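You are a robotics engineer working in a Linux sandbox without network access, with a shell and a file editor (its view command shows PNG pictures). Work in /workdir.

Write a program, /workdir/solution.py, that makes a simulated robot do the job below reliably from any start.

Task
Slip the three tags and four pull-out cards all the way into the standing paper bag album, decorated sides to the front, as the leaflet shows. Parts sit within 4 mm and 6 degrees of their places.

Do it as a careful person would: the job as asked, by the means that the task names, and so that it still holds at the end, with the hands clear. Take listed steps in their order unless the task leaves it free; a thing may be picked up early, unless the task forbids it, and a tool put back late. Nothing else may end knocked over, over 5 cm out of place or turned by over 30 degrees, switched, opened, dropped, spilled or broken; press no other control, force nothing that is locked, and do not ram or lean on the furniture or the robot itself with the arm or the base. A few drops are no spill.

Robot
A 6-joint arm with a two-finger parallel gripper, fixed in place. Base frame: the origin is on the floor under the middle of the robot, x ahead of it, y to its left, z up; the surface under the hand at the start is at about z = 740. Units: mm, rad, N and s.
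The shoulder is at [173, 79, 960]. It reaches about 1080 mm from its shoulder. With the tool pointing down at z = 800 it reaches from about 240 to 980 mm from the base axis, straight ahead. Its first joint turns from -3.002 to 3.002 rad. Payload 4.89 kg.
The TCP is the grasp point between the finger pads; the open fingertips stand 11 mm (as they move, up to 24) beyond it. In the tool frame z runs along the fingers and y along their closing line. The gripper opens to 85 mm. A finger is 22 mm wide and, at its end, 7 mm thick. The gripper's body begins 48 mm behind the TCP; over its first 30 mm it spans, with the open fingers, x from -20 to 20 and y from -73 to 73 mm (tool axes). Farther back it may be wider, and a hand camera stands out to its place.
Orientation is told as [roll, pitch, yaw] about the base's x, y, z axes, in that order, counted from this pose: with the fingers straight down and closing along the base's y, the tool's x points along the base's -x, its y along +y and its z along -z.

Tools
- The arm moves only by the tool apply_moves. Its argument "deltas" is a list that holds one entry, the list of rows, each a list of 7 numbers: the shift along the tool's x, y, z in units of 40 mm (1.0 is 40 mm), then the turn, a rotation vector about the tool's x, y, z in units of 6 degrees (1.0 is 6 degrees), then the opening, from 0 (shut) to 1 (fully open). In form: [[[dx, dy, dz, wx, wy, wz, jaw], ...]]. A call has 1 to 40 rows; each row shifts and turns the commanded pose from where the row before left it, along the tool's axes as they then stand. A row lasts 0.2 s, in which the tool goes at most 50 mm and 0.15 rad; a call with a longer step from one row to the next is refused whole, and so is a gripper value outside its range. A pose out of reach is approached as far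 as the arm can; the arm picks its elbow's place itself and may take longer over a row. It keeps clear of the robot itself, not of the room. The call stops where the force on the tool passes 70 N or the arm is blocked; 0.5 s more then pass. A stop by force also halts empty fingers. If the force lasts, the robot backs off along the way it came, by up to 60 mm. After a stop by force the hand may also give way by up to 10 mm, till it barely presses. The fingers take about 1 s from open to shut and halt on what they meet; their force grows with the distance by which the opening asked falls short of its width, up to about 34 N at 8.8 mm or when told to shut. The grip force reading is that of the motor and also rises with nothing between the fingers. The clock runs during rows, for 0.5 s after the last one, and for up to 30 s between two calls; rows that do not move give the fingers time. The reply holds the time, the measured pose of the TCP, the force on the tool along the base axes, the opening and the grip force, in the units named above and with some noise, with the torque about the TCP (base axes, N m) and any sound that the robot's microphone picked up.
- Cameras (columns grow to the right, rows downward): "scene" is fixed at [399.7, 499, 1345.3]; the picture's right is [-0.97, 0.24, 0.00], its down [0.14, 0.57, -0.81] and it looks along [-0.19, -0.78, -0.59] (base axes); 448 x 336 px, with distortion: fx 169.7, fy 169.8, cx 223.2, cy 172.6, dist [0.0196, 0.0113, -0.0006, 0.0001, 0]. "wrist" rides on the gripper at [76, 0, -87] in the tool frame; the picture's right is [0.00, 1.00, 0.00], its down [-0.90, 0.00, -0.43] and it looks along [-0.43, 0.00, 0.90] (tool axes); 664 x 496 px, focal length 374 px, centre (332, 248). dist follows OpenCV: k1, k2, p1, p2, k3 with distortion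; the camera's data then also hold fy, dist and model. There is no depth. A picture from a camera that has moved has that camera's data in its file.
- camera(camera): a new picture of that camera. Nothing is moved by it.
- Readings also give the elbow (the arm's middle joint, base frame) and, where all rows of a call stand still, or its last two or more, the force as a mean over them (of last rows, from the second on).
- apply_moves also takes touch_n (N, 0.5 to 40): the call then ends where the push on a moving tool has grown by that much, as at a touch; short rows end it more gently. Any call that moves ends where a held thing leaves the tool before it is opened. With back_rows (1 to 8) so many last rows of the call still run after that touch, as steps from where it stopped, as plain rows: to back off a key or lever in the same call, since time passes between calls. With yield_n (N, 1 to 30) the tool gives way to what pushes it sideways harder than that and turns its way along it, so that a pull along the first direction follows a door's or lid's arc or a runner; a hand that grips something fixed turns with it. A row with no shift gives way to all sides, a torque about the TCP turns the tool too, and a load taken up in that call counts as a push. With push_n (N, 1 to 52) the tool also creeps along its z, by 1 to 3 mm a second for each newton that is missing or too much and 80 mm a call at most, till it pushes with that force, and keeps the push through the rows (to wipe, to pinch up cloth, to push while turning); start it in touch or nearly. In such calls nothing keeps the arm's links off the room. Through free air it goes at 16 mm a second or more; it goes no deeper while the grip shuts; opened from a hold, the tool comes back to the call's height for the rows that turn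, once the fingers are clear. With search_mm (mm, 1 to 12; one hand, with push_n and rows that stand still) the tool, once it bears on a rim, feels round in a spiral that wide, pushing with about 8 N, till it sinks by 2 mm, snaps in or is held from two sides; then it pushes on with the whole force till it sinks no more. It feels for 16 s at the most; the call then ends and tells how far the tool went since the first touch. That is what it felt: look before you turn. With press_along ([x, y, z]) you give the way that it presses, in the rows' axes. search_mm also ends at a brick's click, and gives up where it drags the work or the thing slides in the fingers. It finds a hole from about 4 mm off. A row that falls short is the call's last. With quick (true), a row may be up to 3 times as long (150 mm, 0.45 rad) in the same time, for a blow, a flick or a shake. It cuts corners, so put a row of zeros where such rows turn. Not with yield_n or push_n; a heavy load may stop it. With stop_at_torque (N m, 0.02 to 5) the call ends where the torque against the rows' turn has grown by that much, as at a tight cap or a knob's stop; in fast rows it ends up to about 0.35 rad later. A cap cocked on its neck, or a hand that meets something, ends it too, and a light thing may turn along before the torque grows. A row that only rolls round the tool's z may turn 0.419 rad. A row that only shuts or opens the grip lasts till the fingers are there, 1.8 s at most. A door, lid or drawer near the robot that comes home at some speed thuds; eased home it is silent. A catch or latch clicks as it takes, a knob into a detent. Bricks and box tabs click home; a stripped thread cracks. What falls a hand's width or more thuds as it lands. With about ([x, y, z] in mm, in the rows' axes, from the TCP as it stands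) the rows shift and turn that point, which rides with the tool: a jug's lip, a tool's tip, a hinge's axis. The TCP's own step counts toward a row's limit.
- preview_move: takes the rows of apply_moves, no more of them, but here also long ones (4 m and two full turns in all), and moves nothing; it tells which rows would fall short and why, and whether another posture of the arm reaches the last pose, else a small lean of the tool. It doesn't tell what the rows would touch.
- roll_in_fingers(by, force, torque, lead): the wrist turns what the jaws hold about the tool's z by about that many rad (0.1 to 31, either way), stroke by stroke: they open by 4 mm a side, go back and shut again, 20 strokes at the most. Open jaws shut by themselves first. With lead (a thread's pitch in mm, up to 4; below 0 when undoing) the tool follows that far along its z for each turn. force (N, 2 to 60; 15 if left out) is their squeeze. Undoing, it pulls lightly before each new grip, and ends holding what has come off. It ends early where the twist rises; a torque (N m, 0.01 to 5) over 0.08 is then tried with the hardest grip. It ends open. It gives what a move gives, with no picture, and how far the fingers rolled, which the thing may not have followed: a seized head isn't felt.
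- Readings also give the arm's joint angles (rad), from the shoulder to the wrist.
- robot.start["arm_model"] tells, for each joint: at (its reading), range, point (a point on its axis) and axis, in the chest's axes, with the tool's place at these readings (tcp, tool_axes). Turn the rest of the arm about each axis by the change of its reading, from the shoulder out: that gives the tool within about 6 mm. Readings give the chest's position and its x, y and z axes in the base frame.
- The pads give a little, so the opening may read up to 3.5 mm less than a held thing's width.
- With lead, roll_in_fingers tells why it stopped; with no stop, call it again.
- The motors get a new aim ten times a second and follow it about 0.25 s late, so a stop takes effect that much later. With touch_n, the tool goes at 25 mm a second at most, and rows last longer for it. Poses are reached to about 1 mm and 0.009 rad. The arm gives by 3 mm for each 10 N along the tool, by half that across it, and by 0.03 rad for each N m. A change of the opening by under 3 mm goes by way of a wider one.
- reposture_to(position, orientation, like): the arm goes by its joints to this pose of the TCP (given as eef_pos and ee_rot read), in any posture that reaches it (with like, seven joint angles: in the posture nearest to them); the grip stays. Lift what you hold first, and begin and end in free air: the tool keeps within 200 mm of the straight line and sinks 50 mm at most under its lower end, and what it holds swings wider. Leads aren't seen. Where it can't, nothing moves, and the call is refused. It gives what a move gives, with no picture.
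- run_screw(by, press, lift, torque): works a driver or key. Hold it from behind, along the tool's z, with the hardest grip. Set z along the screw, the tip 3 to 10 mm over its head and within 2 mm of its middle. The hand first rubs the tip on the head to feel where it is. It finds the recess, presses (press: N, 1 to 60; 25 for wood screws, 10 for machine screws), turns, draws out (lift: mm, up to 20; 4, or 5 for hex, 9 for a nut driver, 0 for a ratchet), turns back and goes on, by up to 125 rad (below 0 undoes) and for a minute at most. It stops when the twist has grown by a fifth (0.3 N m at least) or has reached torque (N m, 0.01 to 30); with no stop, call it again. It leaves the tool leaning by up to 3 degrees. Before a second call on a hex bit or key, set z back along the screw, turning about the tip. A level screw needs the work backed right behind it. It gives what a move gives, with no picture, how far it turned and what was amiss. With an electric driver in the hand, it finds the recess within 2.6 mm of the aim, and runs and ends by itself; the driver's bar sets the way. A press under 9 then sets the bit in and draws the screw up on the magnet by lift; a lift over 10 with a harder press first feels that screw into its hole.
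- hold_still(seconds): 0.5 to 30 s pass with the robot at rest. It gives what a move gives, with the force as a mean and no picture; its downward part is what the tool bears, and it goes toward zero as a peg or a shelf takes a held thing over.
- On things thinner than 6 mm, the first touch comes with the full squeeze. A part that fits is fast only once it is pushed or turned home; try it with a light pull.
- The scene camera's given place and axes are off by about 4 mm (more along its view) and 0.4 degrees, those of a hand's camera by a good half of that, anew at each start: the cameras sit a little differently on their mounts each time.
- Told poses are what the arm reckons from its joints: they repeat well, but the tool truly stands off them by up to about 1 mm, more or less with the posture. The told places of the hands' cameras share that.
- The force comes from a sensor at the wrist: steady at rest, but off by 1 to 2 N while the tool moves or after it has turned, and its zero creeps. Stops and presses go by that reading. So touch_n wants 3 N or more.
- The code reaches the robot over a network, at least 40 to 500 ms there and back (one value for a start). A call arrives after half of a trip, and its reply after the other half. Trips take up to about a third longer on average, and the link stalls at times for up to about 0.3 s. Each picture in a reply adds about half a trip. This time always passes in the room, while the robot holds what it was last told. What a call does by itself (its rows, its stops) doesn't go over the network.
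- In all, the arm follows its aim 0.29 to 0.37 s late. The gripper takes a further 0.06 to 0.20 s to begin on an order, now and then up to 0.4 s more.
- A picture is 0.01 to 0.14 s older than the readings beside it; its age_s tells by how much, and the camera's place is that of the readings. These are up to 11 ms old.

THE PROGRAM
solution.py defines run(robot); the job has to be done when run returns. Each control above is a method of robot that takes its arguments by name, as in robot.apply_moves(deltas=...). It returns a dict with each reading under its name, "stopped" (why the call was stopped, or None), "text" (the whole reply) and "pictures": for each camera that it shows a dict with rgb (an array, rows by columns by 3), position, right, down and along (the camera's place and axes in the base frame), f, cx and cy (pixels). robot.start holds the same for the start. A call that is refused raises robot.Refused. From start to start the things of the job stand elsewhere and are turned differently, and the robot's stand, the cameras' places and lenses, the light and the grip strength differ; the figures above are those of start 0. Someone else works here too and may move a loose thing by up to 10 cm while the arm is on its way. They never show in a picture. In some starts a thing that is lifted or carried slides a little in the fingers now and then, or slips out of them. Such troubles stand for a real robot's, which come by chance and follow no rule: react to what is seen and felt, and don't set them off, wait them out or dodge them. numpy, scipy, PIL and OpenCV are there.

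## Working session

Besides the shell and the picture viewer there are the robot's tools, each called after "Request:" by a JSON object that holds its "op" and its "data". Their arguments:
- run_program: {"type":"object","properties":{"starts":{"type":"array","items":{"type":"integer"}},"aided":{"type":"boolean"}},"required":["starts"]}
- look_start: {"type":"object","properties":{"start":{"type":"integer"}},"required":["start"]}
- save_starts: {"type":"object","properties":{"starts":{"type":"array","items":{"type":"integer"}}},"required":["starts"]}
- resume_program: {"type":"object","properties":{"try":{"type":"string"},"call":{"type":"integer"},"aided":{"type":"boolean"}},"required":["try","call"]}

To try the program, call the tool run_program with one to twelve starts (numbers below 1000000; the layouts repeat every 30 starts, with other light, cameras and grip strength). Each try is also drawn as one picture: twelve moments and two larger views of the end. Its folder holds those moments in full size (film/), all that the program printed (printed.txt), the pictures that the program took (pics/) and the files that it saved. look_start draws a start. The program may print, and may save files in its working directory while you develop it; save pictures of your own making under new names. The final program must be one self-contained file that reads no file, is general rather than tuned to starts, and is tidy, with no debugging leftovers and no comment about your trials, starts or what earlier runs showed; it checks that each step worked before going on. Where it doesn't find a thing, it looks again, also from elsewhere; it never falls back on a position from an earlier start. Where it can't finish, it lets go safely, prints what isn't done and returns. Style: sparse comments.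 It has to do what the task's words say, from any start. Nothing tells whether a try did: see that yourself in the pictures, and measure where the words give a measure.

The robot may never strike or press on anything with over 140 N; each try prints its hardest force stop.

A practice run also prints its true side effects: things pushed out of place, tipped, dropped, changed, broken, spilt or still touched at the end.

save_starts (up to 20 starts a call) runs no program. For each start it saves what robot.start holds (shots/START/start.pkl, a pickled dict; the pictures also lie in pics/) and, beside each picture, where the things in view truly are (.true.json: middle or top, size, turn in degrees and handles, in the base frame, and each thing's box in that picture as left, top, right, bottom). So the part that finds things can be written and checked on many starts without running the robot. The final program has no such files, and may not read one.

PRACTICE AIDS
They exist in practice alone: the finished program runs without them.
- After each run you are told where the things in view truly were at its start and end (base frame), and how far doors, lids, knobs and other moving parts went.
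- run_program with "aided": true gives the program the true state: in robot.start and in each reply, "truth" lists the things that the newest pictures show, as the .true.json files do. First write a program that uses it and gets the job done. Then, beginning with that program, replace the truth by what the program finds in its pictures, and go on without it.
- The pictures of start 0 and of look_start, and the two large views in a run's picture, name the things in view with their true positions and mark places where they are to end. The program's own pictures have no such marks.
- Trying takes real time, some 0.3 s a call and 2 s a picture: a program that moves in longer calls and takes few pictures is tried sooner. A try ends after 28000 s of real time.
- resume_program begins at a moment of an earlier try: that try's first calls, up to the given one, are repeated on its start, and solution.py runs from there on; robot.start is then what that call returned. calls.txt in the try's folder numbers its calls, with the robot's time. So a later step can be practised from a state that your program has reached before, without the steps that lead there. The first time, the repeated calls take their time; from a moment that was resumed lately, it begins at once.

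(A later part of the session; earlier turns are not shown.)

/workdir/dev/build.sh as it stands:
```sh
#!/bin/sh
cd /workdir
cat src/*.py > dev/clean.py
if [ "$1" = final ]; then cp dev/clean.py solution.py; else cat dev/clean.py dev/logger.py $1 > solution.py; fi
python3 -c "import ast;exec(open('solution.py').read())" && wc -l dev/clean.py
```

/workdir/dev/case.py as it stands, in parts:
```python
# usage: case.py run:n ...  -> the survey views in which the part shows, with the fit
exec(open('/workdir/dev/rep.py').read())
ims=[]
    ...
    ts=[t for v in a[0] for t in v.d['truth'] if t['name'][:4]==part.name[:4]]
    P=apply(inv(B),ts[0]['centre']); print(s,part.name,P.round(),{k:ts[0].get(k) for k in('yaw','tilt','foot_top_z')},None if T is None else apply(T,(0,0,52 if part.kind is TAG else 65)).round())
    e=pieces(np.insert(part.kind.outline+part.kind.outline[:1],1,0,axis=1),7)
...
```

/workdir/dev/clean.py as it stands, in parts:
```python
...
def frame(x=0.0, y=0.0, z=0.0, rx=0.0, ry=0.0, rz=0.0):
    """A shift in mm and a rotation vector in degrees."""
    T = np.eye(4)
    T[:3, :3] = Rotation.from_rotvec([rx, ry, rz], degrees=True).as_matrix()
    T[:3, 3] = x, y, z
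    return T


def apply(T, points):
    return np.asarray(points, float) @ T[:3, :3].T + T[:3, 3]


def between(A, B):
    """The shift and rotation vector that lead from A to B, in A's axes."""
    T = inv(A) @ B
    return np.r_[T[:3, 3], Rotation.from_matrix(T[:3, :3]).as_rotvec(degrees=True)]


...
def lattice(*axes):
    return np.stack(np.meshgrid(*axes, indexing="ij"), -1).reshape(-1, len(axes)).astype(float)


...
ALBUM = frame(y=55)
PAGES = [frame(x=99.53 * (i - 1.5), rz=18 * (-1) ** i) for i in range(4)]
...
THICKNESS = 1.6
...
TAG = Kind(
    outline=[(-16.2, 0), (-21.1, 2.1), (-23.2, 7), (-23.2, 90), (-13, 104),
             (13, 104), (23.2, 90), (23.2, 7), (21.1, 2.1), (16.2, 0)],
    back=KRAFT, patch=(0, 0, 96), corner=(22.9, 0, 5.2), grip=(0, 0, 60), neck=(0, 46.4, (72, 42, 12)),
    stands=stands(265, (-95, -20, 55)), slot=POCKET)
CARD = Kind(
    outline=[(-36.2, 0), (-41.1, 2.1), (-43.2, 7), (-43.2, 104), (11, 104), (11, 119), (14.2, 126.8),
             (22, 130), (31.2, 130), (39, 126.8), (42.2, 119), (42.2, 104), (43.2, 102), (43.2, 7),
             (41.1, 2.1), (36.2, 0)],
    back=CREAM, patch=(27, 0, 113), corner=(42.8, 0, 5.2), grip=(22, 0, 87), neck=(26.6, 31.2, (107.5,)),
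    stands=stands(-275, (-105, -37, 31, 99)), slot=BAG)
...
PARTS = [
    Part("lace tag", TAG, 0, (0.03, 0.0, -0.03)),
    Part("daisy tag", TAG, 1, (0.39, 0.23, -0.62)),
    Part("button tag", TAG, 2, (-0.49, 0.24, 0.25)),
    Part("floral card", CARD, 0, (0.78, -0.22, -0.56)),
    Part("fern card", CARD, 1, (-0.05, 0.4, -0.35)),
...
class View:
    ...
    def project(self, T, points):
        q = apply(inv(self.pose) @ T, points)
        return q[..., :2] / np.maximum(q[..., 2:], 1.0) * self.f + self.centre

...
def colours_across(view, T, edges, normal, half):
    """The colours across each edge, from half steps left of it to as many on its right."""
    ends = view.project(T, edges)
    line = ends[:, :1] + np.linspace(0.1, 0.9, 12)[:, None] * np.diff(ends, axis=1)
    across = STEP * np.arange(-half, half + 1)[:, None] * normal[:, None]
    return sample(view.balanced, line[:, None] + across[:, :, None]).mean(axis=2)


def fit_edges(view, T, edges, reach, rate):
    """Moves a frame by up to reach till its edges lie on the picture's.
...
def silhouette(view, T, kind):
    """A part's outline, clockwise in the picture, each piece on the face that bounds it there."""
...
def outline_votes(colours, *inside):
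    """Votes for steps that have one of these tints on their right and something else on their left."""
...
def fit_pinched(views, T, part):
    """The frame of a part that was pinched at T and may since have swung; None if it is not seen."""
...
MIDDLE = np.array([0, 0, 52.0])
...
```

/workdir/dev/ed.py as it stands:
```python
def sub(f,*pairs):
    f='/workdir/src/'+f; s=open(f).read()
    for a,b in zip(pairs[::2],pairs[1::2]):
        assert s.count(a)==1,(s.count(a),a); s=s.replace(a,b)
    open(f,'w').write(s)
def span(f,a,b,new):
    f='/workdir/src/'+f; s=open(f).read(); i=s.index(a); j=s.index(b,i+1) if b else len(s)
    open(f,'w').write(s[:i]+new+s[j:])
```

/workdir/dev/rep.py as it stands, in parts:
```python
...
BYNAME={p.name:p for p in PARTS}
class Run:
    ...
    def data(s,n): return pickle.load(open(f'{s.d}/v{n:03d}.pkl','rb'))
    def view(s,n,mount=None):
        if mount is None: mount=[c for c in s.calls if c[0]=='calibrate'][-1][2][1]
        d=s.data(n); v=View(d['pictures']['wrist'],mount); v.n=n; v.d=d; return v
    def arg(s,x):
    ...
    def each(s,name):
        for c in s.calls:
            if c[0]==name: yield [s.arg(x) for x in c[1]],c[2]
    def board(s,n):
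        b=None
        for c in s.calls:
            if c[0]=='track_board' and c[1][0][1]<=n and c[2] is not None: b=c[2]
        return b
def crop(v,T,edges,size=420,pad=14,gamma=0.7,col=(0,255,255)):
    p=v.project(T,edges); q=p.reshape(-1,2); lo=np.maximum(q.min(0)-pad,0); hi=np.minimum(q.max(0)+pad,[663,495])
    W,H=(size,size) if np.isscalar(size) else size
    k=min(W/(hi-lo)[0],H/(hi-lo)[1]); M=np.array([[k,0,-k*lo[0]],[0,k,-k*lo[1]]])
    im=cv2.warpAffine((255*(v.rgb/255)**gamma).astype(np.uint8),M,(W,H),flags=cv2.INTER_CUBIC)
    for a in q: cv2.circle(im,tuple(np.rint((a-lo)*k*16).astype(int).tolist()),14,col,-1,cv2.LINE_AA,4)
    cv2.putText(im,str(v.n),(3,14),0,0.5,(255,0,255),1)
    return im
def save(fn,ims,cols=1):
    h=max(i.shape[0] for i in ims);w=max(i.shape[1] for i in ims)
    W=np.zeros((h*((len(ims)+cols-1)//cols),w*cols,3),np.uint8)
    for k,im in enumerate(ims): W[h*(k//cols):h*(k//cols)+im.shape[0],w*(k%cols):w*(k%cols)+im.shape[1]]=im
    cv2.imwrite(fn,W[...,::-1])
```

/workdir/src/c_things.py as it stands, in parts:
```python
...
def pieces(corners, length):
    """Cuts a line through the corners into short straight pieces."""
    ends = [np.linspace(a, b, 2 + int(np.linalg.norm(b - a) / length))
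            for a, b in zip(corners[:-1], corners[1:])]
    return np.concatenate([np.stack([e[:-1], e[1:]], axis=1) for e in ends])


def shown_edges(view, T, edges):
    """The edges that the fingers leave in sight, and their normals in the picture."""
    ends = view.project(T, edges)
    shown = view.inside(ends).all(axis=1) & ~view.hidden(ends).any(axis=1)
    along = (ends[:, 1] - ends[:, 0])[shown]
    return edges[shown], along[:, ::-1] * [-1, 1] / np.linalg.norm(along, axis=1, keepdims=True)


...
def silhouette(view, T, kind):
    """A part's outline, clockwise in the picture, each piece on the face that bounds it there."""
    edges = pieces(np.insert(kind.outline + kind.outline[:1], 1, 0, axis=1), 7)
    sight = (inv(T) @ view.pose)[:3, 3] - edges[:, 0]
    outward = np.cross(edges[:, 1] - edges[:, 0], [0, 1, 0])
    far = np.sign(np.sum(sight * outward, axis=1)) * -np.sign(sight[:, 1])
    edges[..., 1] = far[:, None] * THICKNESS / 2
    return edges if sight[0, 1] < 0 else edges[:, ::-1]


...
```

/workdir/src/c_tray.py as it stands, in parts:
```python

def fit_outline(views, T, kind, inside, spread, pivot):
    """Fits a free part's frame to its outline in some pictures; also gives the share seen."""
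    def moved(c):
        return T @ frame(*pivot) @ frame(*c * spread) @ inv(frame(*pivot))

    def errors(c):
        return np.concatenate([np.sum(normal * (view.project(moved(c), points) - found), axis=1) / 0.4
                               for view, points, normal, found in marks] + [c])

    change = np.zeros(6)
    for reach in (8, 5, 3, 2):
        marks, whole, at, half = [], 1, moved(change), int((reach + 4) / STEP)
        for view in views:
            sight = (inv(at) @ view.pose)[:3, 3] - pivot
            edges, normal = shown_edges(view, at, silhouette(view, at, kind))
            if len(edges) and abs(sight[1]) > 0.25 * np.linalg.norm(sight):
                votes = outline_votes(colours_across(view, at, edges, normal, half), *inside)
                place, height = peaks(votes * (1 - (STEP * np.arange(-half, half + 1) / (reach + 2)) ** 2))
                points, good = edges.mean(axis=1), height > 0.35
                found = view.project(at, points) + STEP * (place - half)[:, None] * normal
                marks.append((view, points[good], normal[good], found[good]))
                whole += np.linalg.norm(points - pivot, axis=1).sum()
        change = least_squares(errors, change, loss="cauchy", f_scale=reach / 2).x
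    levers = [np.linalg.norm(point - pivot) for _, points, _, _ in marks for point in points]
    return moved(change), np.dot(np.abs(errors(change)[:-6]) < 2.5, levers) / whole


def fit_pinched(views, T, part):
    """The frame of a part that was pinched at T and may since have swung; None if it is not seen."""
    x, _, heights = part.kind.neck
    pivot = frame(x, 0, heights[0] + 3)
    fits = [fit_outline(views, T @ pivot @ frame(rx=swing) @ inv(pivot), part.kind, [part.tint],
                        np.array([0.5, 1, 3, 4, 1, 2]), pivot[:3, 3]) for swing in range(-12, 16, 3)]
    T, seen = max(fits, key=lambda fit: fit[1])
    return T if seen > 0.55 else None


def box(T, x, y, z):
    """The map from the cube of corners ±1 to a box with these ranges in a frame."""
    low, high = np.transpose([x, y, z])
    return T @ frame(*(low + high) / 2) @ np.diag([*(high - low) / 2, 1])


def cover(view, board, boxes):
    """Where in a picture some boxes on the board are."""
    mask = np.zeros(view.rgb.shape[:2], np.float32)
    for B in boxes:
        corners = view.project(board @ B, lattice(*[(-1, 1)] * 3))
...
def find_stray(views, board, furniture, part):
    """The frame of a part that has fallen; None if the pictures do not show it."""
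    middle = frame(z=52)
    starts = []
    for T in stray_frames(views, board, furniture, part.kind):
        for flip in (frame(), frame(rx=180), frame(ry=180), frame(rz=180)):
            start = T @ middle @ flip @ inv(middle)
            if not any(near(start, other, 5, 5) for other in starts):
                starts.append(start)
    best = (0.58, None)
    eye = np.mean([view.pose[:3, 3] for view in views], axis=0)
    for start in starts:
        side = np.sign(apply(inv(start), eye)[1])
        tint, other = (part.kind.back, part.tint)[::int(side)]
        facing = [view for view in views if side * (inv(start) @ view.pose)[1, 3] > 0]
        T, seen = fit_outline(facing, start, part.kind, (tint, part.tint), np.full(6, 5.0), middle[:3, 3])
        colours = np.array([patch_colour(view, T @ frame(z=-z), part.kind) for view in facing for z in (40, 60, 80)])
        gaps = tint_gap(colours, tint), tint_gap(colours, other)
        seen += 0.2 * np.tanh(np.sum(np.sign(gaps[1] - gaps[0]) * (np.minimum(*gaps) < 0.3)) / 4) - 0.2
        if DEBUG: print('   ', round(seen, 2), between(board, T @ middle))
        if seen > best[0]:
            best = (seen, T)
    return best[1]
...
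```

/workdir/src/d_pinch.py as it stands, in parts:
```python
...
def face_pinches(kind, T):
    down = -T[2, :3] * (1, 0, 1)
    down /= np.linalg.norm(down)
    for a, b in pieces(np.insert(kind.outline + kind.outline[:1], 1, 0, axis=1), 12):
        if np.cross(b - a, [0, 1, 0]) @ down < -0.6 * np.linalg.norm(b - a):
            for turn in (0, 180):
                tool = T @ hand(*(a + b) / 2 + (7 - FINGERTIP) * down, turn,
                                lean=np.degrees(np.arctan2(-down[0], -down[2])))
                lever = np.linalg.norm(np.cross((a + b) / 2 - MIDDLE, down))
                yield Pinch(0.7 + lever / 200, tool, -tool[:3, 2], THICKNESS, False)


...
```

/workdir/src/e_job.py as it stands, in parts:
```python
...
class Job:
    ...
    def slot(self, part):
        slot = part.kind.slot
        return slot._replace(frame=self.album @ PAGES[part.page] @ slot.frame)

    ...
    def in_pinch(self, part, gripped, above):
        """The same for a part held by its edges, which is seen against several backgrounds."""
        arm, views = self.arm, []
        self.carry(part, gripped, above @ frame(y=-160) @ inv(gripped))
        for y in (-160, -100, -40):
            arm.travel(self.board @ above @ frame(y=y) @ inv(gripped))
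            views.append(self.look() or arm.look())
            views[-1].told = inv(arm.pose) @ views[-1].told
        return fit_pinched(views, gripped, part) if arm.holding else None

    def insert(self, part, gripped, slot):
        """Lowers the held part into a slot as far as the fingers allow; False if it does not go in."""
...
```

View /tmp/o.png

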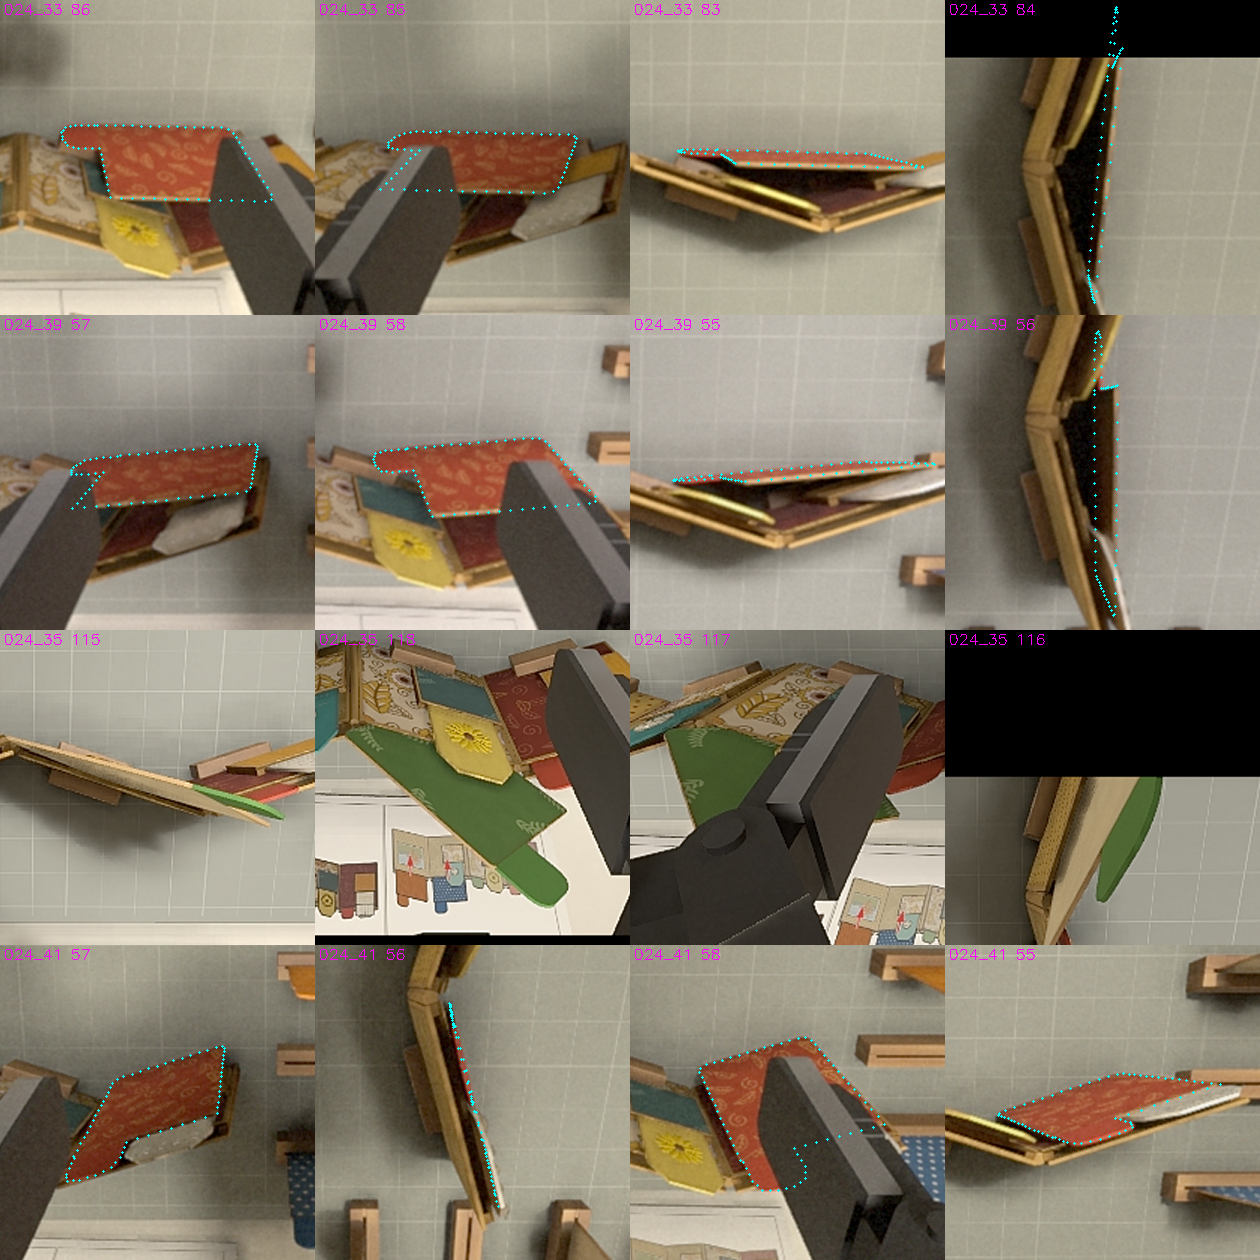

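```bash
cd /workdir && cat > dev/tr.py <<'E'
# usage: tr.py run name from to -> true pose of a part in its slot's frame, per picture
exec(open('/workdir/dev/rep.py').read())
d,name,a,b=sys.argv[1:5]; r=Run('runs/'+d.replace('_','_start')); p=[p for p in PARTS if p.name[:4]==name[:4]][0]
held=None
for n in range(int(a),int(b)+1):
    S=r.board(n)@ALBUM@PAGES[p.page]@p.kind.slot.frame
    for c in r.calls:
        if c[0]=='fit_pinched' and c[1][0][-1][1]==n: held=c[2]
    P=[c for c in r.calls if c[0]=='look' and c[1][0]==n][0][2][0]
    D=r.data(n); t=[t for t in D['truth'] if t['name'][:4]==name[:4]]; m=(0,0,52 if p.kind is TAG else 65)
    print(n,t and apply(inv(S),t[0]['centre']).round(1),t and (t[0]['yaw'],t[0].get('tilt'),t[0].get('foot_top_z')),'op',D['opening'],'' if held is None else ('est',apply(inv(S)@P@held,m).round(1),between(S,P@held)[3:].round(1)))
E
python3 dev/tr.py 024_32 dott 140 146; python3 dev/tr.py 024_34 lace 43 54; python3 dev/tr.py 024_41 lace 57 63;  grep -A12 "#58 find_stray" runs/024_start41/log.txt | cut -c1-170
```

```text
140 [  1.1 -42.4 240.3] (-73.0, 90, [937.0, 1068.0]) op 30.8 ('est', array([  1.8, -40.9, 240.5]), array([0.9, 0.8, 2.4]))
141 [ -0.8  -3.7 207.1] (-75.0, 89, [905.0, 1035.0]) op 30.8 ('est', array([  0.3,  -2.6, 208.2]), array([-0.2,  0.3, -0. ]))
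142 [  0.6  -3.1 186.4] (-75.0, 90, [883.0, 1014.0]) op 30.8 ('est', array([  0.9,  -2.3, 186.5]), array([ 0.1, -0.3,  0. ]))
143 [  -0.8 -162.4  240.1] (-73.0, 90, [937.0, 1068.0]) op 30.8 ('est', array([  -0.2, -161.4,  240.2]), array([0.7, 1. , 2. ]))
144 [  -0.4 -102.8  239.2] (-72.0, 90, [937.0, 1068.0]) op 30.8 ('est', array([   0.5, -101.5,  240.2]), array([0.8, 1. , 2.5]))
145 [  0.  -42.8 239.4] (-72.0, 90, [936.0, 1068.0]) op 30.8 ('est', array([  0.9, -41.9, 239.7]), array([0.5, 1. , 1.9]))
146 [  1.4  -3.4 208.2] (-74.0, 89, [905.0, 1036.0]) op 30.8 ('est', array([  1.4,  -2.7, 208.4]), array([ 0. , -0.3, -0.1]))
43 [ -0.6 -42.3 196.5] (-73.0, 89, [936.0, 1040.0]) op 46.8 ('est', array([ -1. , -43.4, 198.8]), array([1.9, 0.2, 1.7]))
44 [  0.3  -1.8 166.7] (-75.0, 88, [906.0, 1011.0]) op 46.8 ('est', array([  0.4,  -2.7, 168.9]), array([ 0.2,  0.1, -0.1]))
45 [  0.8  -0.9 136.5] (-75.0, 88, [876.0, 980.0]) op 46.8 ('est', array([ -0.4,  -2.3, 138.5]), array([ 0.2,  0.1, -0.1]))
46 [  -1.6 -162.2  198.7] (-73.0, 89, [938.0, 1042.0]) op 46.8 ('est', array([  -1.6, -162.9,  200.6]), array([ 1.7, -0.2,  1.4]))
47 [   0.5 -101.4  195.6] (-73.0, 89, [935.0, 1040.0]) op 46.8 ('est', array([  -0.1, -102.9,  197.9]), array([1.9, 0.3, 1.4]))
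48 [ -0.3 -41.5 190.6] (-73.0, 90, [930.0, 1034.0]) op 46.8 ('est', array([ -0.6, -42.9, 198.2]), array([-3.6,  0.6,  0.6]))
49 [  0.4  -0.7 160.6] (-74.0, 94, [900.0, 1004.0]) op 46.8 ('est', array([ -0.2,  -2.1, 168.4]), array([ 0.1, -0.1,  0. ]))
50 [  0.5  -0.7 130.6] (-74.0, 94, [870.0, 974.0]) op 46.8 ('est', array([  0.6,  -2.3, 138.7]), array([ 0.1, -0.1,  0.1]))
51 [  -0.9 -162.2  191.9] (-73.0, 90, [931.0, 1035.0]) op 46.8 ('est', array([  -1. , -162.8,  199.5]), array([-4. ,  0.4,  0.4]))
52 [  -0.7 -101.1  183.4] (-73.0, 90, [923.0, 1027.0]) op 46.8 ('est', array([  -0.6, -102.4,  198. ]), array([-3.4,  0.6,  0.4]))
53 [ -0.3 -41.3 183.5] (-73.0, 90, [923.0, 1027.0]) op 46.8 
54 [ -17.1 -125.5  -31.1] (-179.0, 0, [758.0, 762.0]) op 85.3 
57 [-2.  -1.8 51.5] (-72.0, 90, [790.0, 894.0]) op 85.1 
58 [-2.1 -1.5 51.9] (-72.0, 90, [790.0, 894.0]) op 85.1 
59 [-2.1 -1.5 51.9] (-72.0, 90, [790.0, 894.0]) op 12.3 
60 [ 71.6 -71.9 -29.5] (-173.0, 0, [758.0, 762.0]) op 84.7 
61 [ 72.1 -72.1 -29.1] (-173.0, 0, [758.0, 762.0]) op 84.7 
62 [ 72.1 -72.  -29.8] (-173.0, 0, [758.0, 762.0]) op 84.7 
63 [ 72.5 -72.2 -29.8] (-173.0, 0, [758.0, 762.0]) op 84.7 
 280.6 #58 find_stray ('floral card', array([-147.3 ,   41.85,   52.38]), 'up', 'tilt', 83, 'top', 110)
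 301.1 #58 move 16 {} [739.6, 112.5, 1073.9] F [-0.4, -0.2, 0.1] T [0.01, -0.05, -0.01] open 12.3 [] 
 301.1 #58 >> pinch_up
 308.6 #58 move 33 {'touch_n': 5} [741.6, 112.8, 916.6] F [0.4, 0.4, -0.1] T [-0.05, 0.06, 0.01] open 12.3 [] 
 308.6 #59 look off [ 0.87 -0.97 -1.5   0.34 -0.34  0.28]
 313.3 #59 move 17 {'touch_n': 3} [738.9, 113.1, 900.5] F [0.3, -0.3, 0.1] T [0.05, 0.03, 0.0] open 12.3 [] 
 315.0 #59 move 2 {} [738.9, 113.1, 900.4] F [0.2, -0.3, -0.3] T [0.06, 0.03, -0.01] open 1.5 [] 
 316.7 #59 move 4 {} [740.0, 113.6, 912.6] F [-0.1, -0.1, -0.8] T [0.02, 0.03, -0.01] open 1.5 [] 
 316.7 #59 << pinch_up True
 316.7 #59 >> lay_down floral card
 324.4 #59 move 32 {} [583.6, 28.0, 856.7] F [4.0, 4.1, 0.4] T [-0.5, 0.26, 0.32] open 1.5 ['heard: thud'] 
 327.3 #59 move 10 {'touch_n': 3} [583.5, 27.9, 831.9] F [-0.3, 0.3, -0.6] T [0.03, -0.02, -0.03] open 1.5 [] 
 328.7 #59 move 2 {} [583.5, 27.8, 832.0] F [-0.1, -0.1, -0.2] T [0.02, -0.01, -0.02] open 10.1 [] 
```

```bash
cd /workdir && cat > /tmp/a.py <<'E'
exec(open('/workdir/dev/rep.py').read())
for d in sorted(glob.glob('runs/024_*')):
  r=Run(d)
  for c in r.calls:
    if c[0]=='fit_pinched' and c[2] is not None:
        n=c[1][0][-1][1]+1; p=BYNAME[c[1][2][1]]
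        P=[x for x in r.calls if x[0]=='look' and x[1][0]==n][0][2][0]; W=P@c[2]
        t=[t for t in r.data(n)['truth'] if t['name'][:4]==p.name[:4]]
        if t and (d[-2:]!='32' or n<147 or n>200): print(d[-2:],n,p.name[:4],between(c[1][1],c[2])[3:].round(1),'yaw est %.1f true %s'%(np.degrees(np.arctan2(W[1,0],W[0,0])),t[0]['yaw']),'tilt %.1f'%np.degrees(np.arccos(-W[2,1])),t[0]['tilt'])
r=Run('runs/024_start32'); ims=[]
held=[c for c in r.calls if c[0]=='fit_pinched' and c[1][0][-1][1]==140][0][2]
for n in (140,142):
    v=r.view(n); P=[x for x in r.calls if x[0]=='look' and x[1][0]==n][0][2][0]
    ims.append(crop(v,P@held,silhouette(v,P@held,CARD),size=640,pad=40))
save('/tmp/o.png',ims,2)
E
python3 /tmp/a.py
```

```text
32 66 butt [1.5 0.2 1.7] yaw est -72.1 true -72.0 tilt 90.2 90
32 91 flor [5.7 0.  3.8] yaw est -72.2 true -72.0 tilt 90.1 92
32 116 fern [0.  0.2 0. ] yaw est -107.7 true -108.0 tilt 89.9 90
32 141 dott [0.8 0.9 2.4] yaw est -72.1 true -75.0 tilt 89.7 89
32 146 dott [0.5 0.9 1.8] yaw est -72.2 true -74.0 tilt 89.9 89
32 203 dott [-3.9  0.4  1.1] yaw est -72.1 true -73.0 tilt 89.9 90
32 242 stri [ 0.5 -0.1  0.6] yaw est -108.1 true -109.0 tilt 89.7 90
33 44 lace [ 0.4 -0.1  1.1] yaw est -71.8 true -73.0 tilt 90.0 89
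34 44 lace [1.9 0.2 1.4] yaw est -72.2 true -75.0 tilt 90.2 88
34 49 lace [-3.6  0.5  0.5] yaw est -72.0 true -74.0 tilt 90.1 94
34 69 lace [ 1.5 -0.1  1. ] yaw est -72.4 true -75.0 tilt 90.4 88
34 74 lace [-3.9  0.6 -1.8] yaw est -72.3 true -72.0 tilt 90.0 93
34 79 lace [-4.8  0.6 -1.9] yaw est -72.0 true -71.0 tilt 90.0 94
35 66 butt [ 1.6 -0.1  1.9] yaw est -72.1 true -72.0 tilt 90.2 89
35 98 flor [ 0.6 -0.6  1.1] yaw est -71.8 true -72.0 tilt 90.3 90
37 79 butt [ 1.8 -0.4  1.6] yaw est -72.2 true -72.0 tilt 90.1 89
41 70 flor [ 0.5 -0.3  0.6] yaw est -72.1 true -72.0 tilt 90.1 90
41 115 fern [1.1 0.  0.3] yaw est -108.2 true -109.0 tilt 90.1 90
```

View /tmp/o.png

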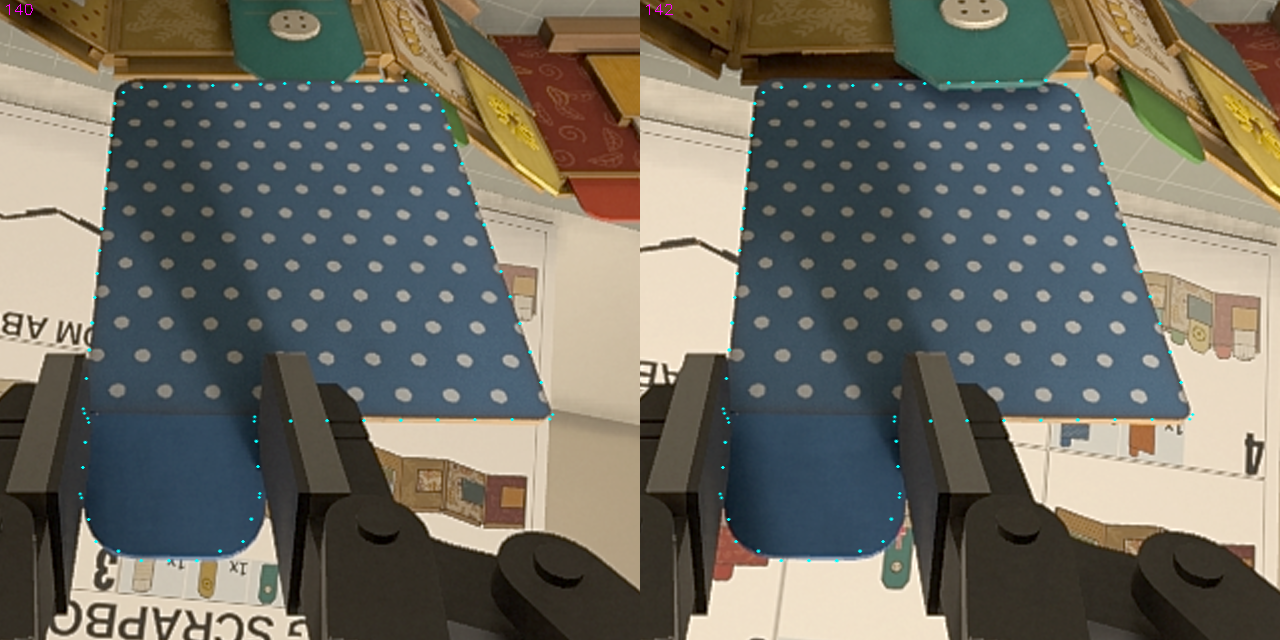

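```bash
cd /workdir && cat > dev/swing.py <<'E'
exec(open('/workdir/dev/rep.py').read())
def cases():
    out=[]
    for d in sorted(glob.glob('runs/02[3-9]_*')+glob.glob('runs/03*')):
      try: r=Run(d)
      except Exception: continue
      pose=lambda n:[x for x in r.calls if x[0]=='look' and x[1][0]==n][0][2][0]
      for c in r.calls:
        if c[0]=='fit_pinched' and c[2] is not None:
            n=c[1][0][-1][1]
            if d.endswith('024_start32') and (147<n<178 or 185<n<200): continue
            a=[r.arg(x) for x in c[1]]; p=a[2]; ts=[]
            for k in range(n-2,n+2):
                t=[t for t in r.data(k)['truth'] or [] if t['name'][:4]==p.name[:4]]
                if t: ts.append((pose(k),t[0]))
            if len(ts)<3 or np.ptp([apply(inv(P),t['centre']) for P,t in ts],axis=0).max()>2.5: continue
            out.append((d[5:8]+d[-2:]+' %3d '%n+p.name[:4],a,ts))
    return out
def err(T,a,ts):
    h=52 if a[2].kind is TAG else 65; E=[]
    for P,t in ts:
        W=P@T; e=apply(inv(W),t['centre'])-(0,0,h); dt=t['tilt']-np.degrees(np.arccos(-W[2,1]))
        E.append([e[0],e[1]+np.radians(dt)*h,e[2],dt,t['yaw']-np.degrees(np.arctan2(W[1,0],W[0,0]))])
    return np.mean(E,0).round(1)
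if __name__=='__main__':
    C=cases(); sil=silhouette
    def front(view,T,kind):
        e=sil(view,T,kind); s=np.sign((inv(T)@view.pose)[1,3])
        e[e[...,2].max(1)<104.1,:,1]=s*THICKNESS/2; return e
    R=[]
    for name,a,ts in C:
        row=[]
        for f in (sil,front):
            silhouette=f; T=fit_pinched(*a); row.append(err(T,a,ts) if T is not None else np.full(5,9.))
        R.append(row); print(name,*row)
    print(np.sqrt(np.mean(np.square(R),0)))
E
python3 dev/swing.py
```

```text
023t3  47 butt [ 0.6 -1.2 -0.   0.   0.7] [ 0.6 -1.  -0.2  0.5  0.9]
02432  65 butt [ 0.  -0.9 -0.6 -0.2  0.4] [ 0.  -0.7 -0.9  0.3  0.4]
02432  90 flor [-0.3 -0.9  0.3  2.2  0.5] [-0.5 -1.8  1.8  1.5  0.5]
02432 115 fern [-0.2 -0.3 -0.9  0.1 -0.7] [-0.1 -0.3 -0.9  0.1 -0.6]
02432 140 dott [-0.8 -2.1 -0.5 -0.8 -3.2] [-0.3 -0.7 -1.  -0.2 -1. ]
02432 145 dott [-0.5 -1.4 -0.3 -0.5 -1.9] [-0.4 -0.6 -1.  -0.1 -1.2]
02432 202 dott [-0.1 -0.4 -0.8 -0.  -0.4] [-0.  -0.1 -1.1  0.1 -0.1]
02432 241 stri [-0.1 -0.4 -0.1 -0.3 -0.5] [-0.1 -0.  -1.  -0.  -0.2]
02433  43 lace [ 0.3 -0.9 -0.3 -1.3 -1.4] [ 0.3 -0.7 -0.4 -0.7 -1.1]
02434  43 lace [ 0.3 -1.3 -2.1 -2.6 -2.5] [ 0.2 -1.1 -2.3 -2.  -2.4]
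02434  68 lace [ 0.3 -1.  -1.9 -2.4 -2.5] [ 0.3 -0.7 -2.3 -2.1 -2.7]
02434  73 lace [ 0.5  3.6 -6.4  2.7  0.4] [ 0.4  4.  -6.7  3.5 -0.1]
02434  78 lace [ 0.6  4.4 -6.8  3.8  0.6] [ 0.6  3.6 -6.   2.9  0.2]
02435  65 butt [-0.3  0.  -0.2 -0.9  0.3] [-0.3  0.3 -0.5 -0.5  0.5]
02435  97 flor [-0.9  0.9 -0.9 -0.2 -0. ] [-1.   0.8 -0.7 -0.2 -0.2]
02437  78 butt [-0.2 -0.8 -0.8 -0.9  0.4] [-0.2 -0.5 -1.1 -0.4  0.3]
02441  69 flor [-1.  -0.3 -0.6 -0.4 -0.2] [-1.  -0.5 -0.3 -0.6 -0.2]
02441 114 fern [-0.5 -1.  -0.2 -0.2 -0.4] [-0.5 -0.9 -0.4 -0.1 -0.2]
[[0.5  1.64 2.35 1.56 1.31]
 [0.47 1.47 2.39 1.35 1.02]]
```

```bash
cd /workdir && cat > /tmp/a.py <<'E'
exec(open('/workdir/dev/rep.py').read())
r=Run('runs/024_start34'); ims=[]
for a,T in r.each('fit_pinched'):
    if a[0][-1].n in (43,73):
        for v in a[0]: ims.append(crop(v,T,silhouette(v,T,TAG),size=425,pad=30,gamma=1,col=(255,0,0)))
save('/tmp/o.png',ims,3)
E
python3 /tmp/a.py
```

```text
(no output)
```

View /tmp/o.png

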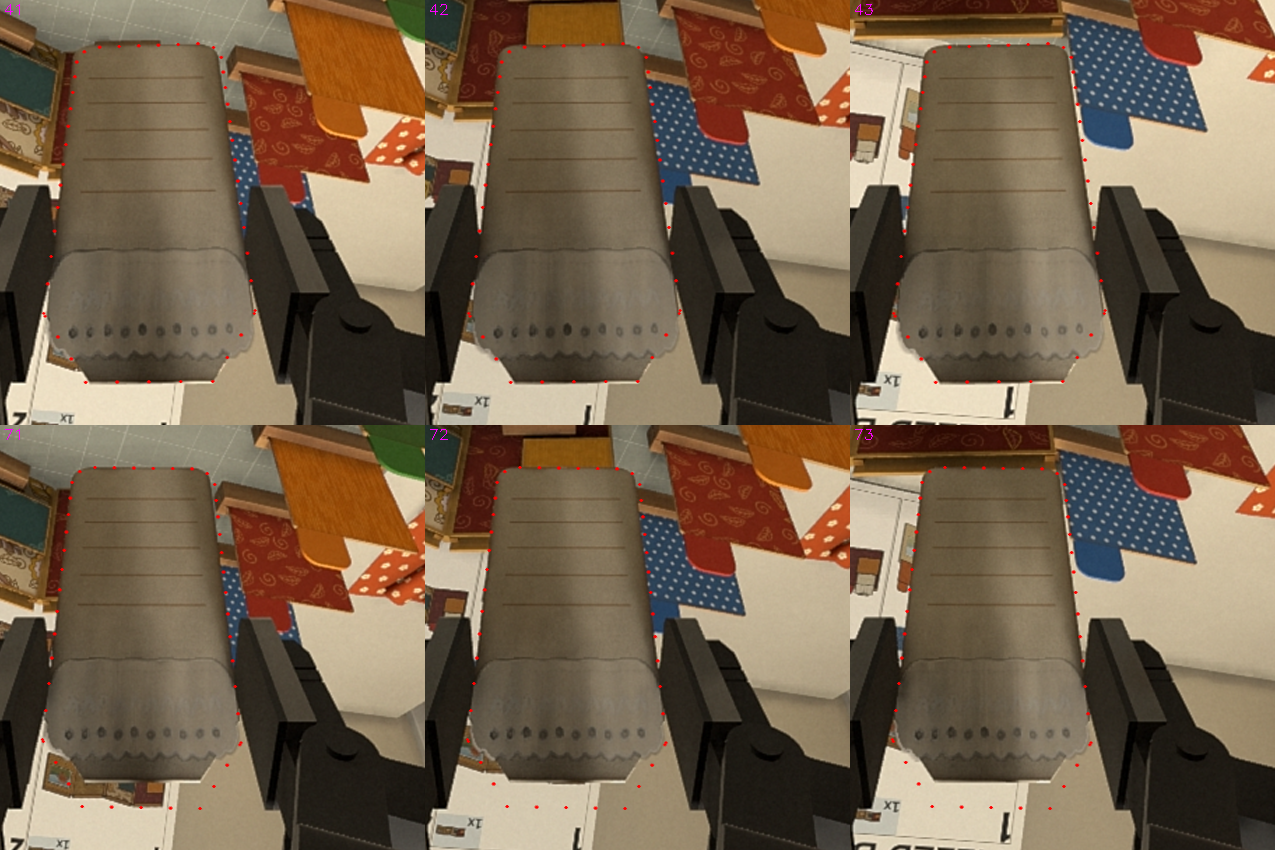

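```bash
cd /workdir && cat > /tmp/e.py <<'E'
exec(open('/workdir/dev/ed.py').read())
sub('c_things.py','''def shown_edges(''','''def rim(kind, length):
    """A part's outline in short pieces, clockwise as seen from the front."""
    return pieces(np.insert(kind.outline + kind.outline[:1], 1, 0, axis=1), length)


def shown_edges(''','''    edges = pieces(np.insert(kind.outline + kind.outline[:1], 1, 0, axis=1), 7)
''','''    edges = rim(kind, 7)
''')
sub('d_pinch.py','pieces(np.insert(kind.outline + kind.outline[:1], 1, 0, axis=1), 12)','rim(kind, 12)')
sub('c_tray.py','def fit_outline(views, T, kind, inside, spread, pivot):','def fit_outline(views, T, outline, inside, spread, pivot):',
'shown_edges(view, at, silhouette(view, at, kind))','shown_edges(view, at, outline(view, at))',
'T, seen = fit_outline(facing, start, part.kind, (tint, part.tint), np.full(6, 5.0), middle[:3, 3])',
'''T, seen = fit_outline(facing, start, lambda view, T: silhouette(view, T, part.kind),
                              (tint, part.tint), np.full(6, 5.0), middle[:3, 3])''')
span('c_tray.py','    fits = [fit_outline(views, T @ pivot','    T, seen = max(fits','''    edges = rim(part.kind, 4) - (0, THICKNESS / 2, 0)
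    edges = edges[(edges[:, 0, 2] < 55) | (edges[:, 0, 2] == edges[:, 1, 2])]
    fits = [fit_outline(views, T @ pivot @ frame(rx=swing) @ frame(z=slide) @ inv(pivot), lambda *_: edges,
                        [part.tint], np.array([0.5, 1, 3, 4, 1, 1]), pivot[:3, 3] - (0, 0, slide))
            for swing, slide in lattice(range(-9, 15, 3), range(-15, 6, 5))]
''')
E
python3 /tmp/e.py; dev/build.sh; python3 - <<'E'
s=open('/workdir/dev/swing.py').read()
s=s[:s.index("    C=cases()")]+'''    R=[]
    for name,a,ts in cases():
        T=fit_pinched(*a); R.append(err(T,a,ts) if T is not None else np.full(5,9.)); print(name,R[-1])
    print(np.sqrt(np.mean(np.square(R),0)),np.mean(R,0))
'''
open('/workdir/dev/swing.py','w').write(s)
E
time python3 dev/swing.py
```

```text
1161 dev/clean.py
023t3  47 butt [ 0.4 -1.  -0.3  0.5 -0.3]
02432  65 butt [-0.1 -0.6 -1.   0.2 -0.4]
02432  90 flor [ 0.1  0.3 -1.6 -0.   0.1]
02432 115 fern [-0.  -0.1 -1.2  0.  -0.4]
02432 140 dott [-0.2 -0.5 -1.2 -0.4 -0.6]
02432 145 dott [-0.3 -0.  -1.2 -0.3 -0.1]
02432 202 dott [-0.1  0.  -1.2 -0.  -0.1]
02432 241 stri [-0.   0.  -1.1 -0.3  0.3]
02433  43 lace [ 0.5 -0.6 -0.6 -1.1 -0.5]
02434  43 lace [ 0.3 -0.7 -2.5 -2.2 -1.2]
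02434  68 lace [ 0.4  2.9 -5.9  1.7 -1.7]
02434  73 lace [ 1.2 -3.4  1.5 -9.5  1.6]
02434  78 lace [  0.6   0.8 -19.5   0.4  -0.9]
02435  65 butt [-0.4  0.3 -0.6 -0.6 -0.3]
02435  97 flor [-0.8  1.  -1.1 -0.5  0.1]
02437  78 butt [-0.3 -0.5 -1.2 -0.6 -0.6]
02441  69 flor [-1.  -0.3 -0.6 -0.8 -0. ]
02441 114 fern [-0.3 -0.7 -0.6 -0.1 -0.1]
[0.51 1.18 4.93 2.38 0.72] [ 0.   -0.17 -2.22 -0.76 -0.28]
real	2m0.018s
user	1m59.259s
sys	0m0.861s
```

```bash
cd /workdir && cat > /tmp/e.py <<'E'
exec(open('/workdir/dev/ed.py').read())
sub('c_tray.py','''    edges = rim(part.kind, 4) -''','''    for view in views:
        view.fingers[:] = 0  # a grey part in the hand's shade would pass for a finger
    edges = rim(part.kind, 4) -''','rim(part.kind, 4)','rim(part.kind, 5)')
E
python3 /tmp/e.py; dev/build.sh; time python3 dev/swing.py
```

```text
1163 dev/clean.py
023t3  47 butt [ 0.4 -1.  -0.3  0.6 -0.2]
02432  65 butt [-0.1 -0.6 -1.   0.2 -0.5]
02432  90 flor [ 0.1  0.3 -1.6 -0.   0.1]
02432 115 fern [-0.1 -0.1 -1.1 -0.  -0.4]
02432 140 dott [-0.3 -0.5 -1.2 -0.5 -0.6]
02432 145 dott [-0.3  0.  -1.2 -0.3 -0. ]
02432 202 dott [-0.1  0.  -1.3 -0.1  0. ]
02432 241 stri [-0.   0.  -1.2 -0.4  0.3]
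02433  43 lace [ 0.6 -0.5 -0.4 -0.5 -0. ]
02434  43 lace [ 0.4 -0.3 -2.8 -2.5 -0.5]
02434  68 lace [ 0.4 -0.4 -2.7 -2.5 -2.2]
02434  73 lace [ 0.9  0.6 -3.4 -2.8  0.9]
02434  78 lace [ 0.8  3.6 -5.8  3.5  1. ]
02435  65 butt [-0.3  1.4 -1.7  1.1  0. ]
02435  97 flor [-0.8  1.  -1.1 -0.6  0.2]
02437  78 butt [-0.3 -0.4 -1.3 -0.6 -0.8]
02441  69 flor [-1.  -0.3 -0.6 -0.8  0. ]
02441 114 fern [-0.3 -0.6 -0.7 -0.1 -0. ]
[0.5  1.03 2.08 1.42 0.69] [ 0.    0.12 -1.63 -0.35 -0.15]
real	2m9.617s
user	2m8.805s
sys	0m0.892s
```

```bash
cd /workdir && cat > /tmp/a.py <<'E'
exec(open('/workdir/dev/rep.py').read())
r=Run('runs/024_start34'); ims=[]
for a,T in r.each('fit_pinched'):
    if a[0][-1].n in (68,78):
        T=fit_pinched(*a); e=rim(TAG,5)-(0,.8,0); print(between(a[1],T))
        for v in a[0]:
            ims.append(crop(v,T,e[e[:,0,2]>85],size=(425,200),pad=20,gamma=1,col=(255,0,0)))
            top=e[(e[...,2]==104).all(1)]; ee,nn=shown_edges(v,T,top); c=colours_across(v,T,ee,nn,120)
            if v is a[0][1]: print(c[2,::8].round().astype(int).tolist()); print(outline_votes(c,a[2].tint)[2,::8])
save('/tmp/o.png',ims,3)
E
python3 /tmp/a.py
```

```text
[-0.04 -2.61  1.35  1.58 -0.15  0.65]
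[[161, 160, 162], [163, 162, 164], [162, 161, 162], [162, 160, 162], [162, 161, 162], [164, 162, 164], [162, 160, 161], [204, 203, 207], [203, 201, 203], [204, 202, 204], [203, 200, 202], [204, 201, 203], [204, 202, 204], [204, 202, 204], [214, 214, 221], [48, 40, 27], [54, 46, 37], [58, 52, 43], [62, 56, 47], [64, 58, 49], [64, 58, 50], [61, 56, 48], [61, 55, 48], [60, 54, 48], [69, 64, 59], [79, 74, 67], [84, 78, 71], [85, 78, 71], [85, 78, 71], [85, 78, 71], [83, 77, 70]]
[0.03 0.28 0.   0.   0.02 0.01 0.4  0.64 0.01 0.   0.01 0.   0.01 0.22 0.   0.86 0.09 0.3  0.17 0.03 0.02 0.01 0.05 0.47 0.68 0.42 0.13 0.01 0.   0.32 0.03]
[-0.94 -6.78 -0.73 -4.54  0.12 -2.32]
[[163, 161, 163], [163, 162, 163], [163, 161, 162], [162, 160, 162], [163, 162, 163], [169, 166, 167], [205, 204, 207], [204, 202, 204], [204, 202, 205], [203, 202, 203], [204, 202, 205], [203, 201, 203], [204, 202, 204], [205, 203, 205], [204, 202, 204], [204, 202, 203], [204, 202, 204], [204, 202, 204], [203, 201, 204], [203, 202, 204], [207, 206, 209], [144, 133, 124], [96, 72, 54], [66, 48, 37], [51, 41, 30], [56, 48, 40], [63, 56, 48], [66, 59, 50], [68, 61, 54], [66, 60, 52], [69, 63, 56]]
[0.01 0.06 0.   0.   0.01 0.71 0.3  0.   0.   0.   0.   0.   0.01 0.   0.   0.   0.   0.   0.   0.03 0.3  0.   0.   0.   0.35 0.72 0.3  0.19 0.01 0.19 0.09]
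```

View /tmp/o.png

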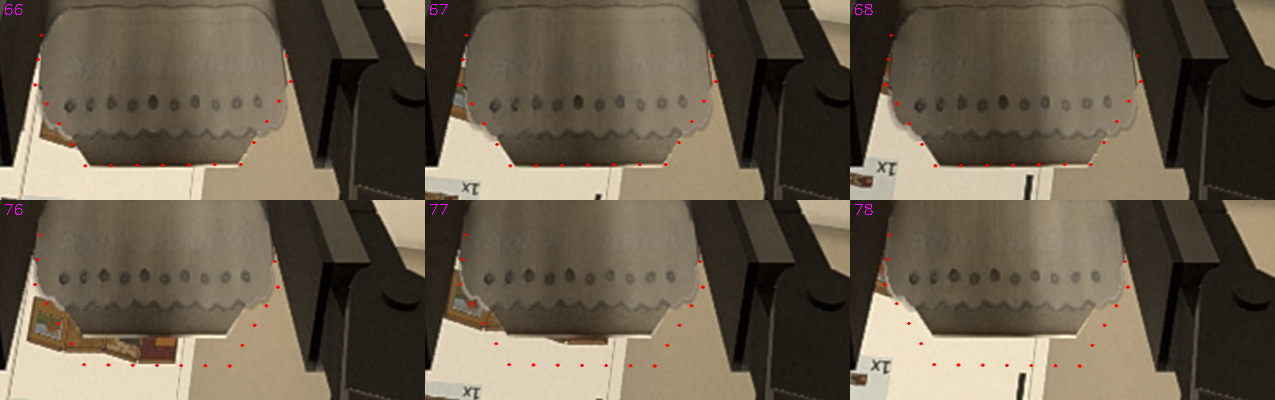

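```bash
cd /workdir && cat > /tmp/e.py <<'E'
exec(open('/workdir/dev/ed.py').read())
span('c_tray.py','''    x, _, heights = part.kind.neck
    pivot = frame(x, 0, heights[0] + 3)''','def box(','''    x, _, heights = part.kind.neck
    pivot = frame(x, 0, heights[0] + 3)
    edges = rim(part.kind, 5)
    edges = edges[(edges[:, 0, 2] < 55) | (edges[:, 0, 2] == edges[:, 1, 2])]
    edges = apply(inv(pivot), edges + np.sign(edges) * (0.3, 0, 0) - (0, THICKNESS / 2, 0))
    starts = []
    for view in views:
        view.fingers[:] = 0  # a grey part in the hand's shade would pass for a finger
        starts += [fit_edges(view, T @ pivot @ frame(z=slide, rx=swing), edges, (0, 0, 6, 6, 0, 0),
                             lambda colours: outline_votes(colours, part.tint))[0]
                   for slide, swing in lattice((0, -11), (-4, 7))]
    fits = [fit_outline(views, start, lambda *_: edges, [part.tint], np.array([0.5, 1, 3, 4, 1, 1]), np.zeros(3))
            for start in starts]
    T, seen = max(fits, key=lambda fit: fit[1])
    return T @ inv(pivot) if seen > 0.55 else None


''')
E
python3 /tmp/e.py; dev/build.sh; time python3 dev/swing.py
```

```text
1167 dev/clean.py
023t3  47 butt [ 0.4 -1.7  0.5  1.8 -0.2]
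02432  65 butt [-0.1 -1.4 -0.1  1.4 -0.4]
02432  90 flor [ -2.3 -13.2  22.2  -0.4   0.3]
02432 115 fern [ 0.2 -0.7 -0.3  0.4 -0.4]
02432 140 dott [ 0.  -1.  -0.5 -0.  -0.5]
02432 145 dott [ 0.  -0.5 -0.5  0.1  0.1]
02432 202 dott [ 0.2 -0.5 -0.7  0.4  0.1]
02432 241 stri [ 0.3 -0.5 -0.4  0.1  0.4]
02433  43 lace [ 0.6 -4.   4.1 -4.1  0.7]
02434  43 lace [ 0.4 -1.  -1.9 -1.3 -0.5]
02434  68 lace [ 0.4 -1.  -1.8 -1.3 -1.9]
02434  73 lace [ 1.  -2.6  0.6 -5.7  1.4]
02434  78 lace [ 0.8  2.  -4.4  3.   1.5]
02435  65 butt [-0.4 -0.4  0.3  0.7 -0.2]
02435  97 flor [-0.6  0.4 -0.3 -0.1  0.2]
02437  78 butt [-0.3 -1.2 -0.4  0.6 -0.7]
02441  69 flor [-0.7 -0.9  0.1 -0.4  0.1]
02441 114 fern [-0.1 -1.2  0.2  0.3  0.1]
[0.71 3.45 5.47 1.95 0.75] [-0.01 -1.63  0.93 -0.25  0.01]
real	0m33.535s
user	0m32.:00s
sys	0m0.905s
```

```bash
cd /workdir && cat > /tmp/e.py <<'E'
exec(open('/workdir/dev/ed.py').read())
span('c_tray.py','''    x, _, heights = part.kind.neck
    pivot = frame(x, 0, heights[0] + 3)''','def box(','''    x, _, heights = part.kind.neck
    pivot = frame(x, 0, heights[0] + 3)
    for view in views:
        view.fingers[:] = 0  # a grey part in the hand's shade would pass for a finger
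    edges = rim(part.kind, 5) - (0, THICKNESS / 2, 0)
    edges = edges[(edges[:, 0, 2] < 55) | (edges[:, 0, 2] == edges[:, 1, 2])]
    fits = [fit_outline(views, T @ pivot @ frame(y=-1, rx=swing) @ frame(z=slide) @ inv(pivot), lambda *_: edges,
                        [part.tint], np.array([0.5, 0.5, 3, 4, 1, 1]), pivot[:3, 3] - (0, 0, slide))
            for swing, slide in lattice(range(-9, 15, 3), range(-15, 6, 3))]
    T, seen = max(fits, key=lambda fit: fit[1])
    return T if seen > 0.55 else None


''')
sub('c_tray.py','''    def errors(c):
        return np.concatenate([np.sum(normal * (view.project(moved(c), points) - found), axis=1) / 0.4
                               for view, points, normal, found in marks] + [c])
''','''    def errors(c):
        at = moved(c)
        return np.concatenate([[]] + [np.sum(normal * (view.project(at, points) - found), axis=1) / 0.4
                                      for view, points, normal, found in marks])

    def softened(c):
        scaled = errors(c) * 2 / reach
        return np.r_[np.sign(scaled) * np.sqrt(np.log1p(scaled ** 2)) * reach / 2, c]
''','least_squares(errors, change, loss="cauchy", f_scale=reach / 2).x','least_squares(softened, change, ftol=1e-4).x',
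'np.linalg.norm(points - pivot, axis=1)','np.linalg.norm(points - MIDDLE, axis=1)','np.linalg.norm(point - pivot)','np.linalg.norm(point - MIDDLE)','errors(change)[:-6]','errors(change)')
E
python3 /tmp/e.py; dev/build.sh; time python3 dev/swing.py
```

```text
1168 dev/clean.py
023t3  47 butt [ 0.5 -0.9 -0.3  0.6  0.2]
02432  65 butt [-0.1 -0.6 -1.   0.3 -0.1]
02432  90 flor [-0.   0.1 -1.2  0.2 -0.2]
02432 115 fern [-0.1 -0.2 -0.9  0.1 -0.6]
02432 140 dott [-0.3 -0.6 -1.  -0.3 -0.8]
02432 145 dott [-0.3 -0.1 -1.  -0.2 -0.2]
02432 202 dott [-0.1 -0.  -1.2 -0.  -0.1]
02432 241 stri [-0.   0.  -1.1 -0.3  0.3]
02433  43 lace [ 0.6 -0.6 -0.2 -0.2  0.1]
02434  43 lace [ 0.4 -0.5 -2.6 -2.3 -0.6]
02434  68 lace [ 0.5 -0.6 -2.3 -2.  -2.1]
02434  73 lace [-0.  -7.5  7.3 -5.4  0.9]
02434  78 lace [ 0.7  3.6 -6.   3.3  0.8]
02435  65 butt [-0.3  0.3 -0.4 -0.1  0.1]
02435  97 flor [-0.8  1.  -1.  -0.5  0.1]
02437  78 butt [-0.2 -0.4 -1.3 -0.6 -0.2]
02441  69 flor [-0.9 -0.4 -0.6 -0.7 -0. ]
02441 114 fern [-0.3 -0.7 -0.6 -0.1 -0.1]
[0.43 2.02 2.5  1.69 0.65] [-0.04 -0.45 -0.86 -0.46 -0.14]
real	1m51.808s
user	1m51.149s
sys	0m0.738s
```

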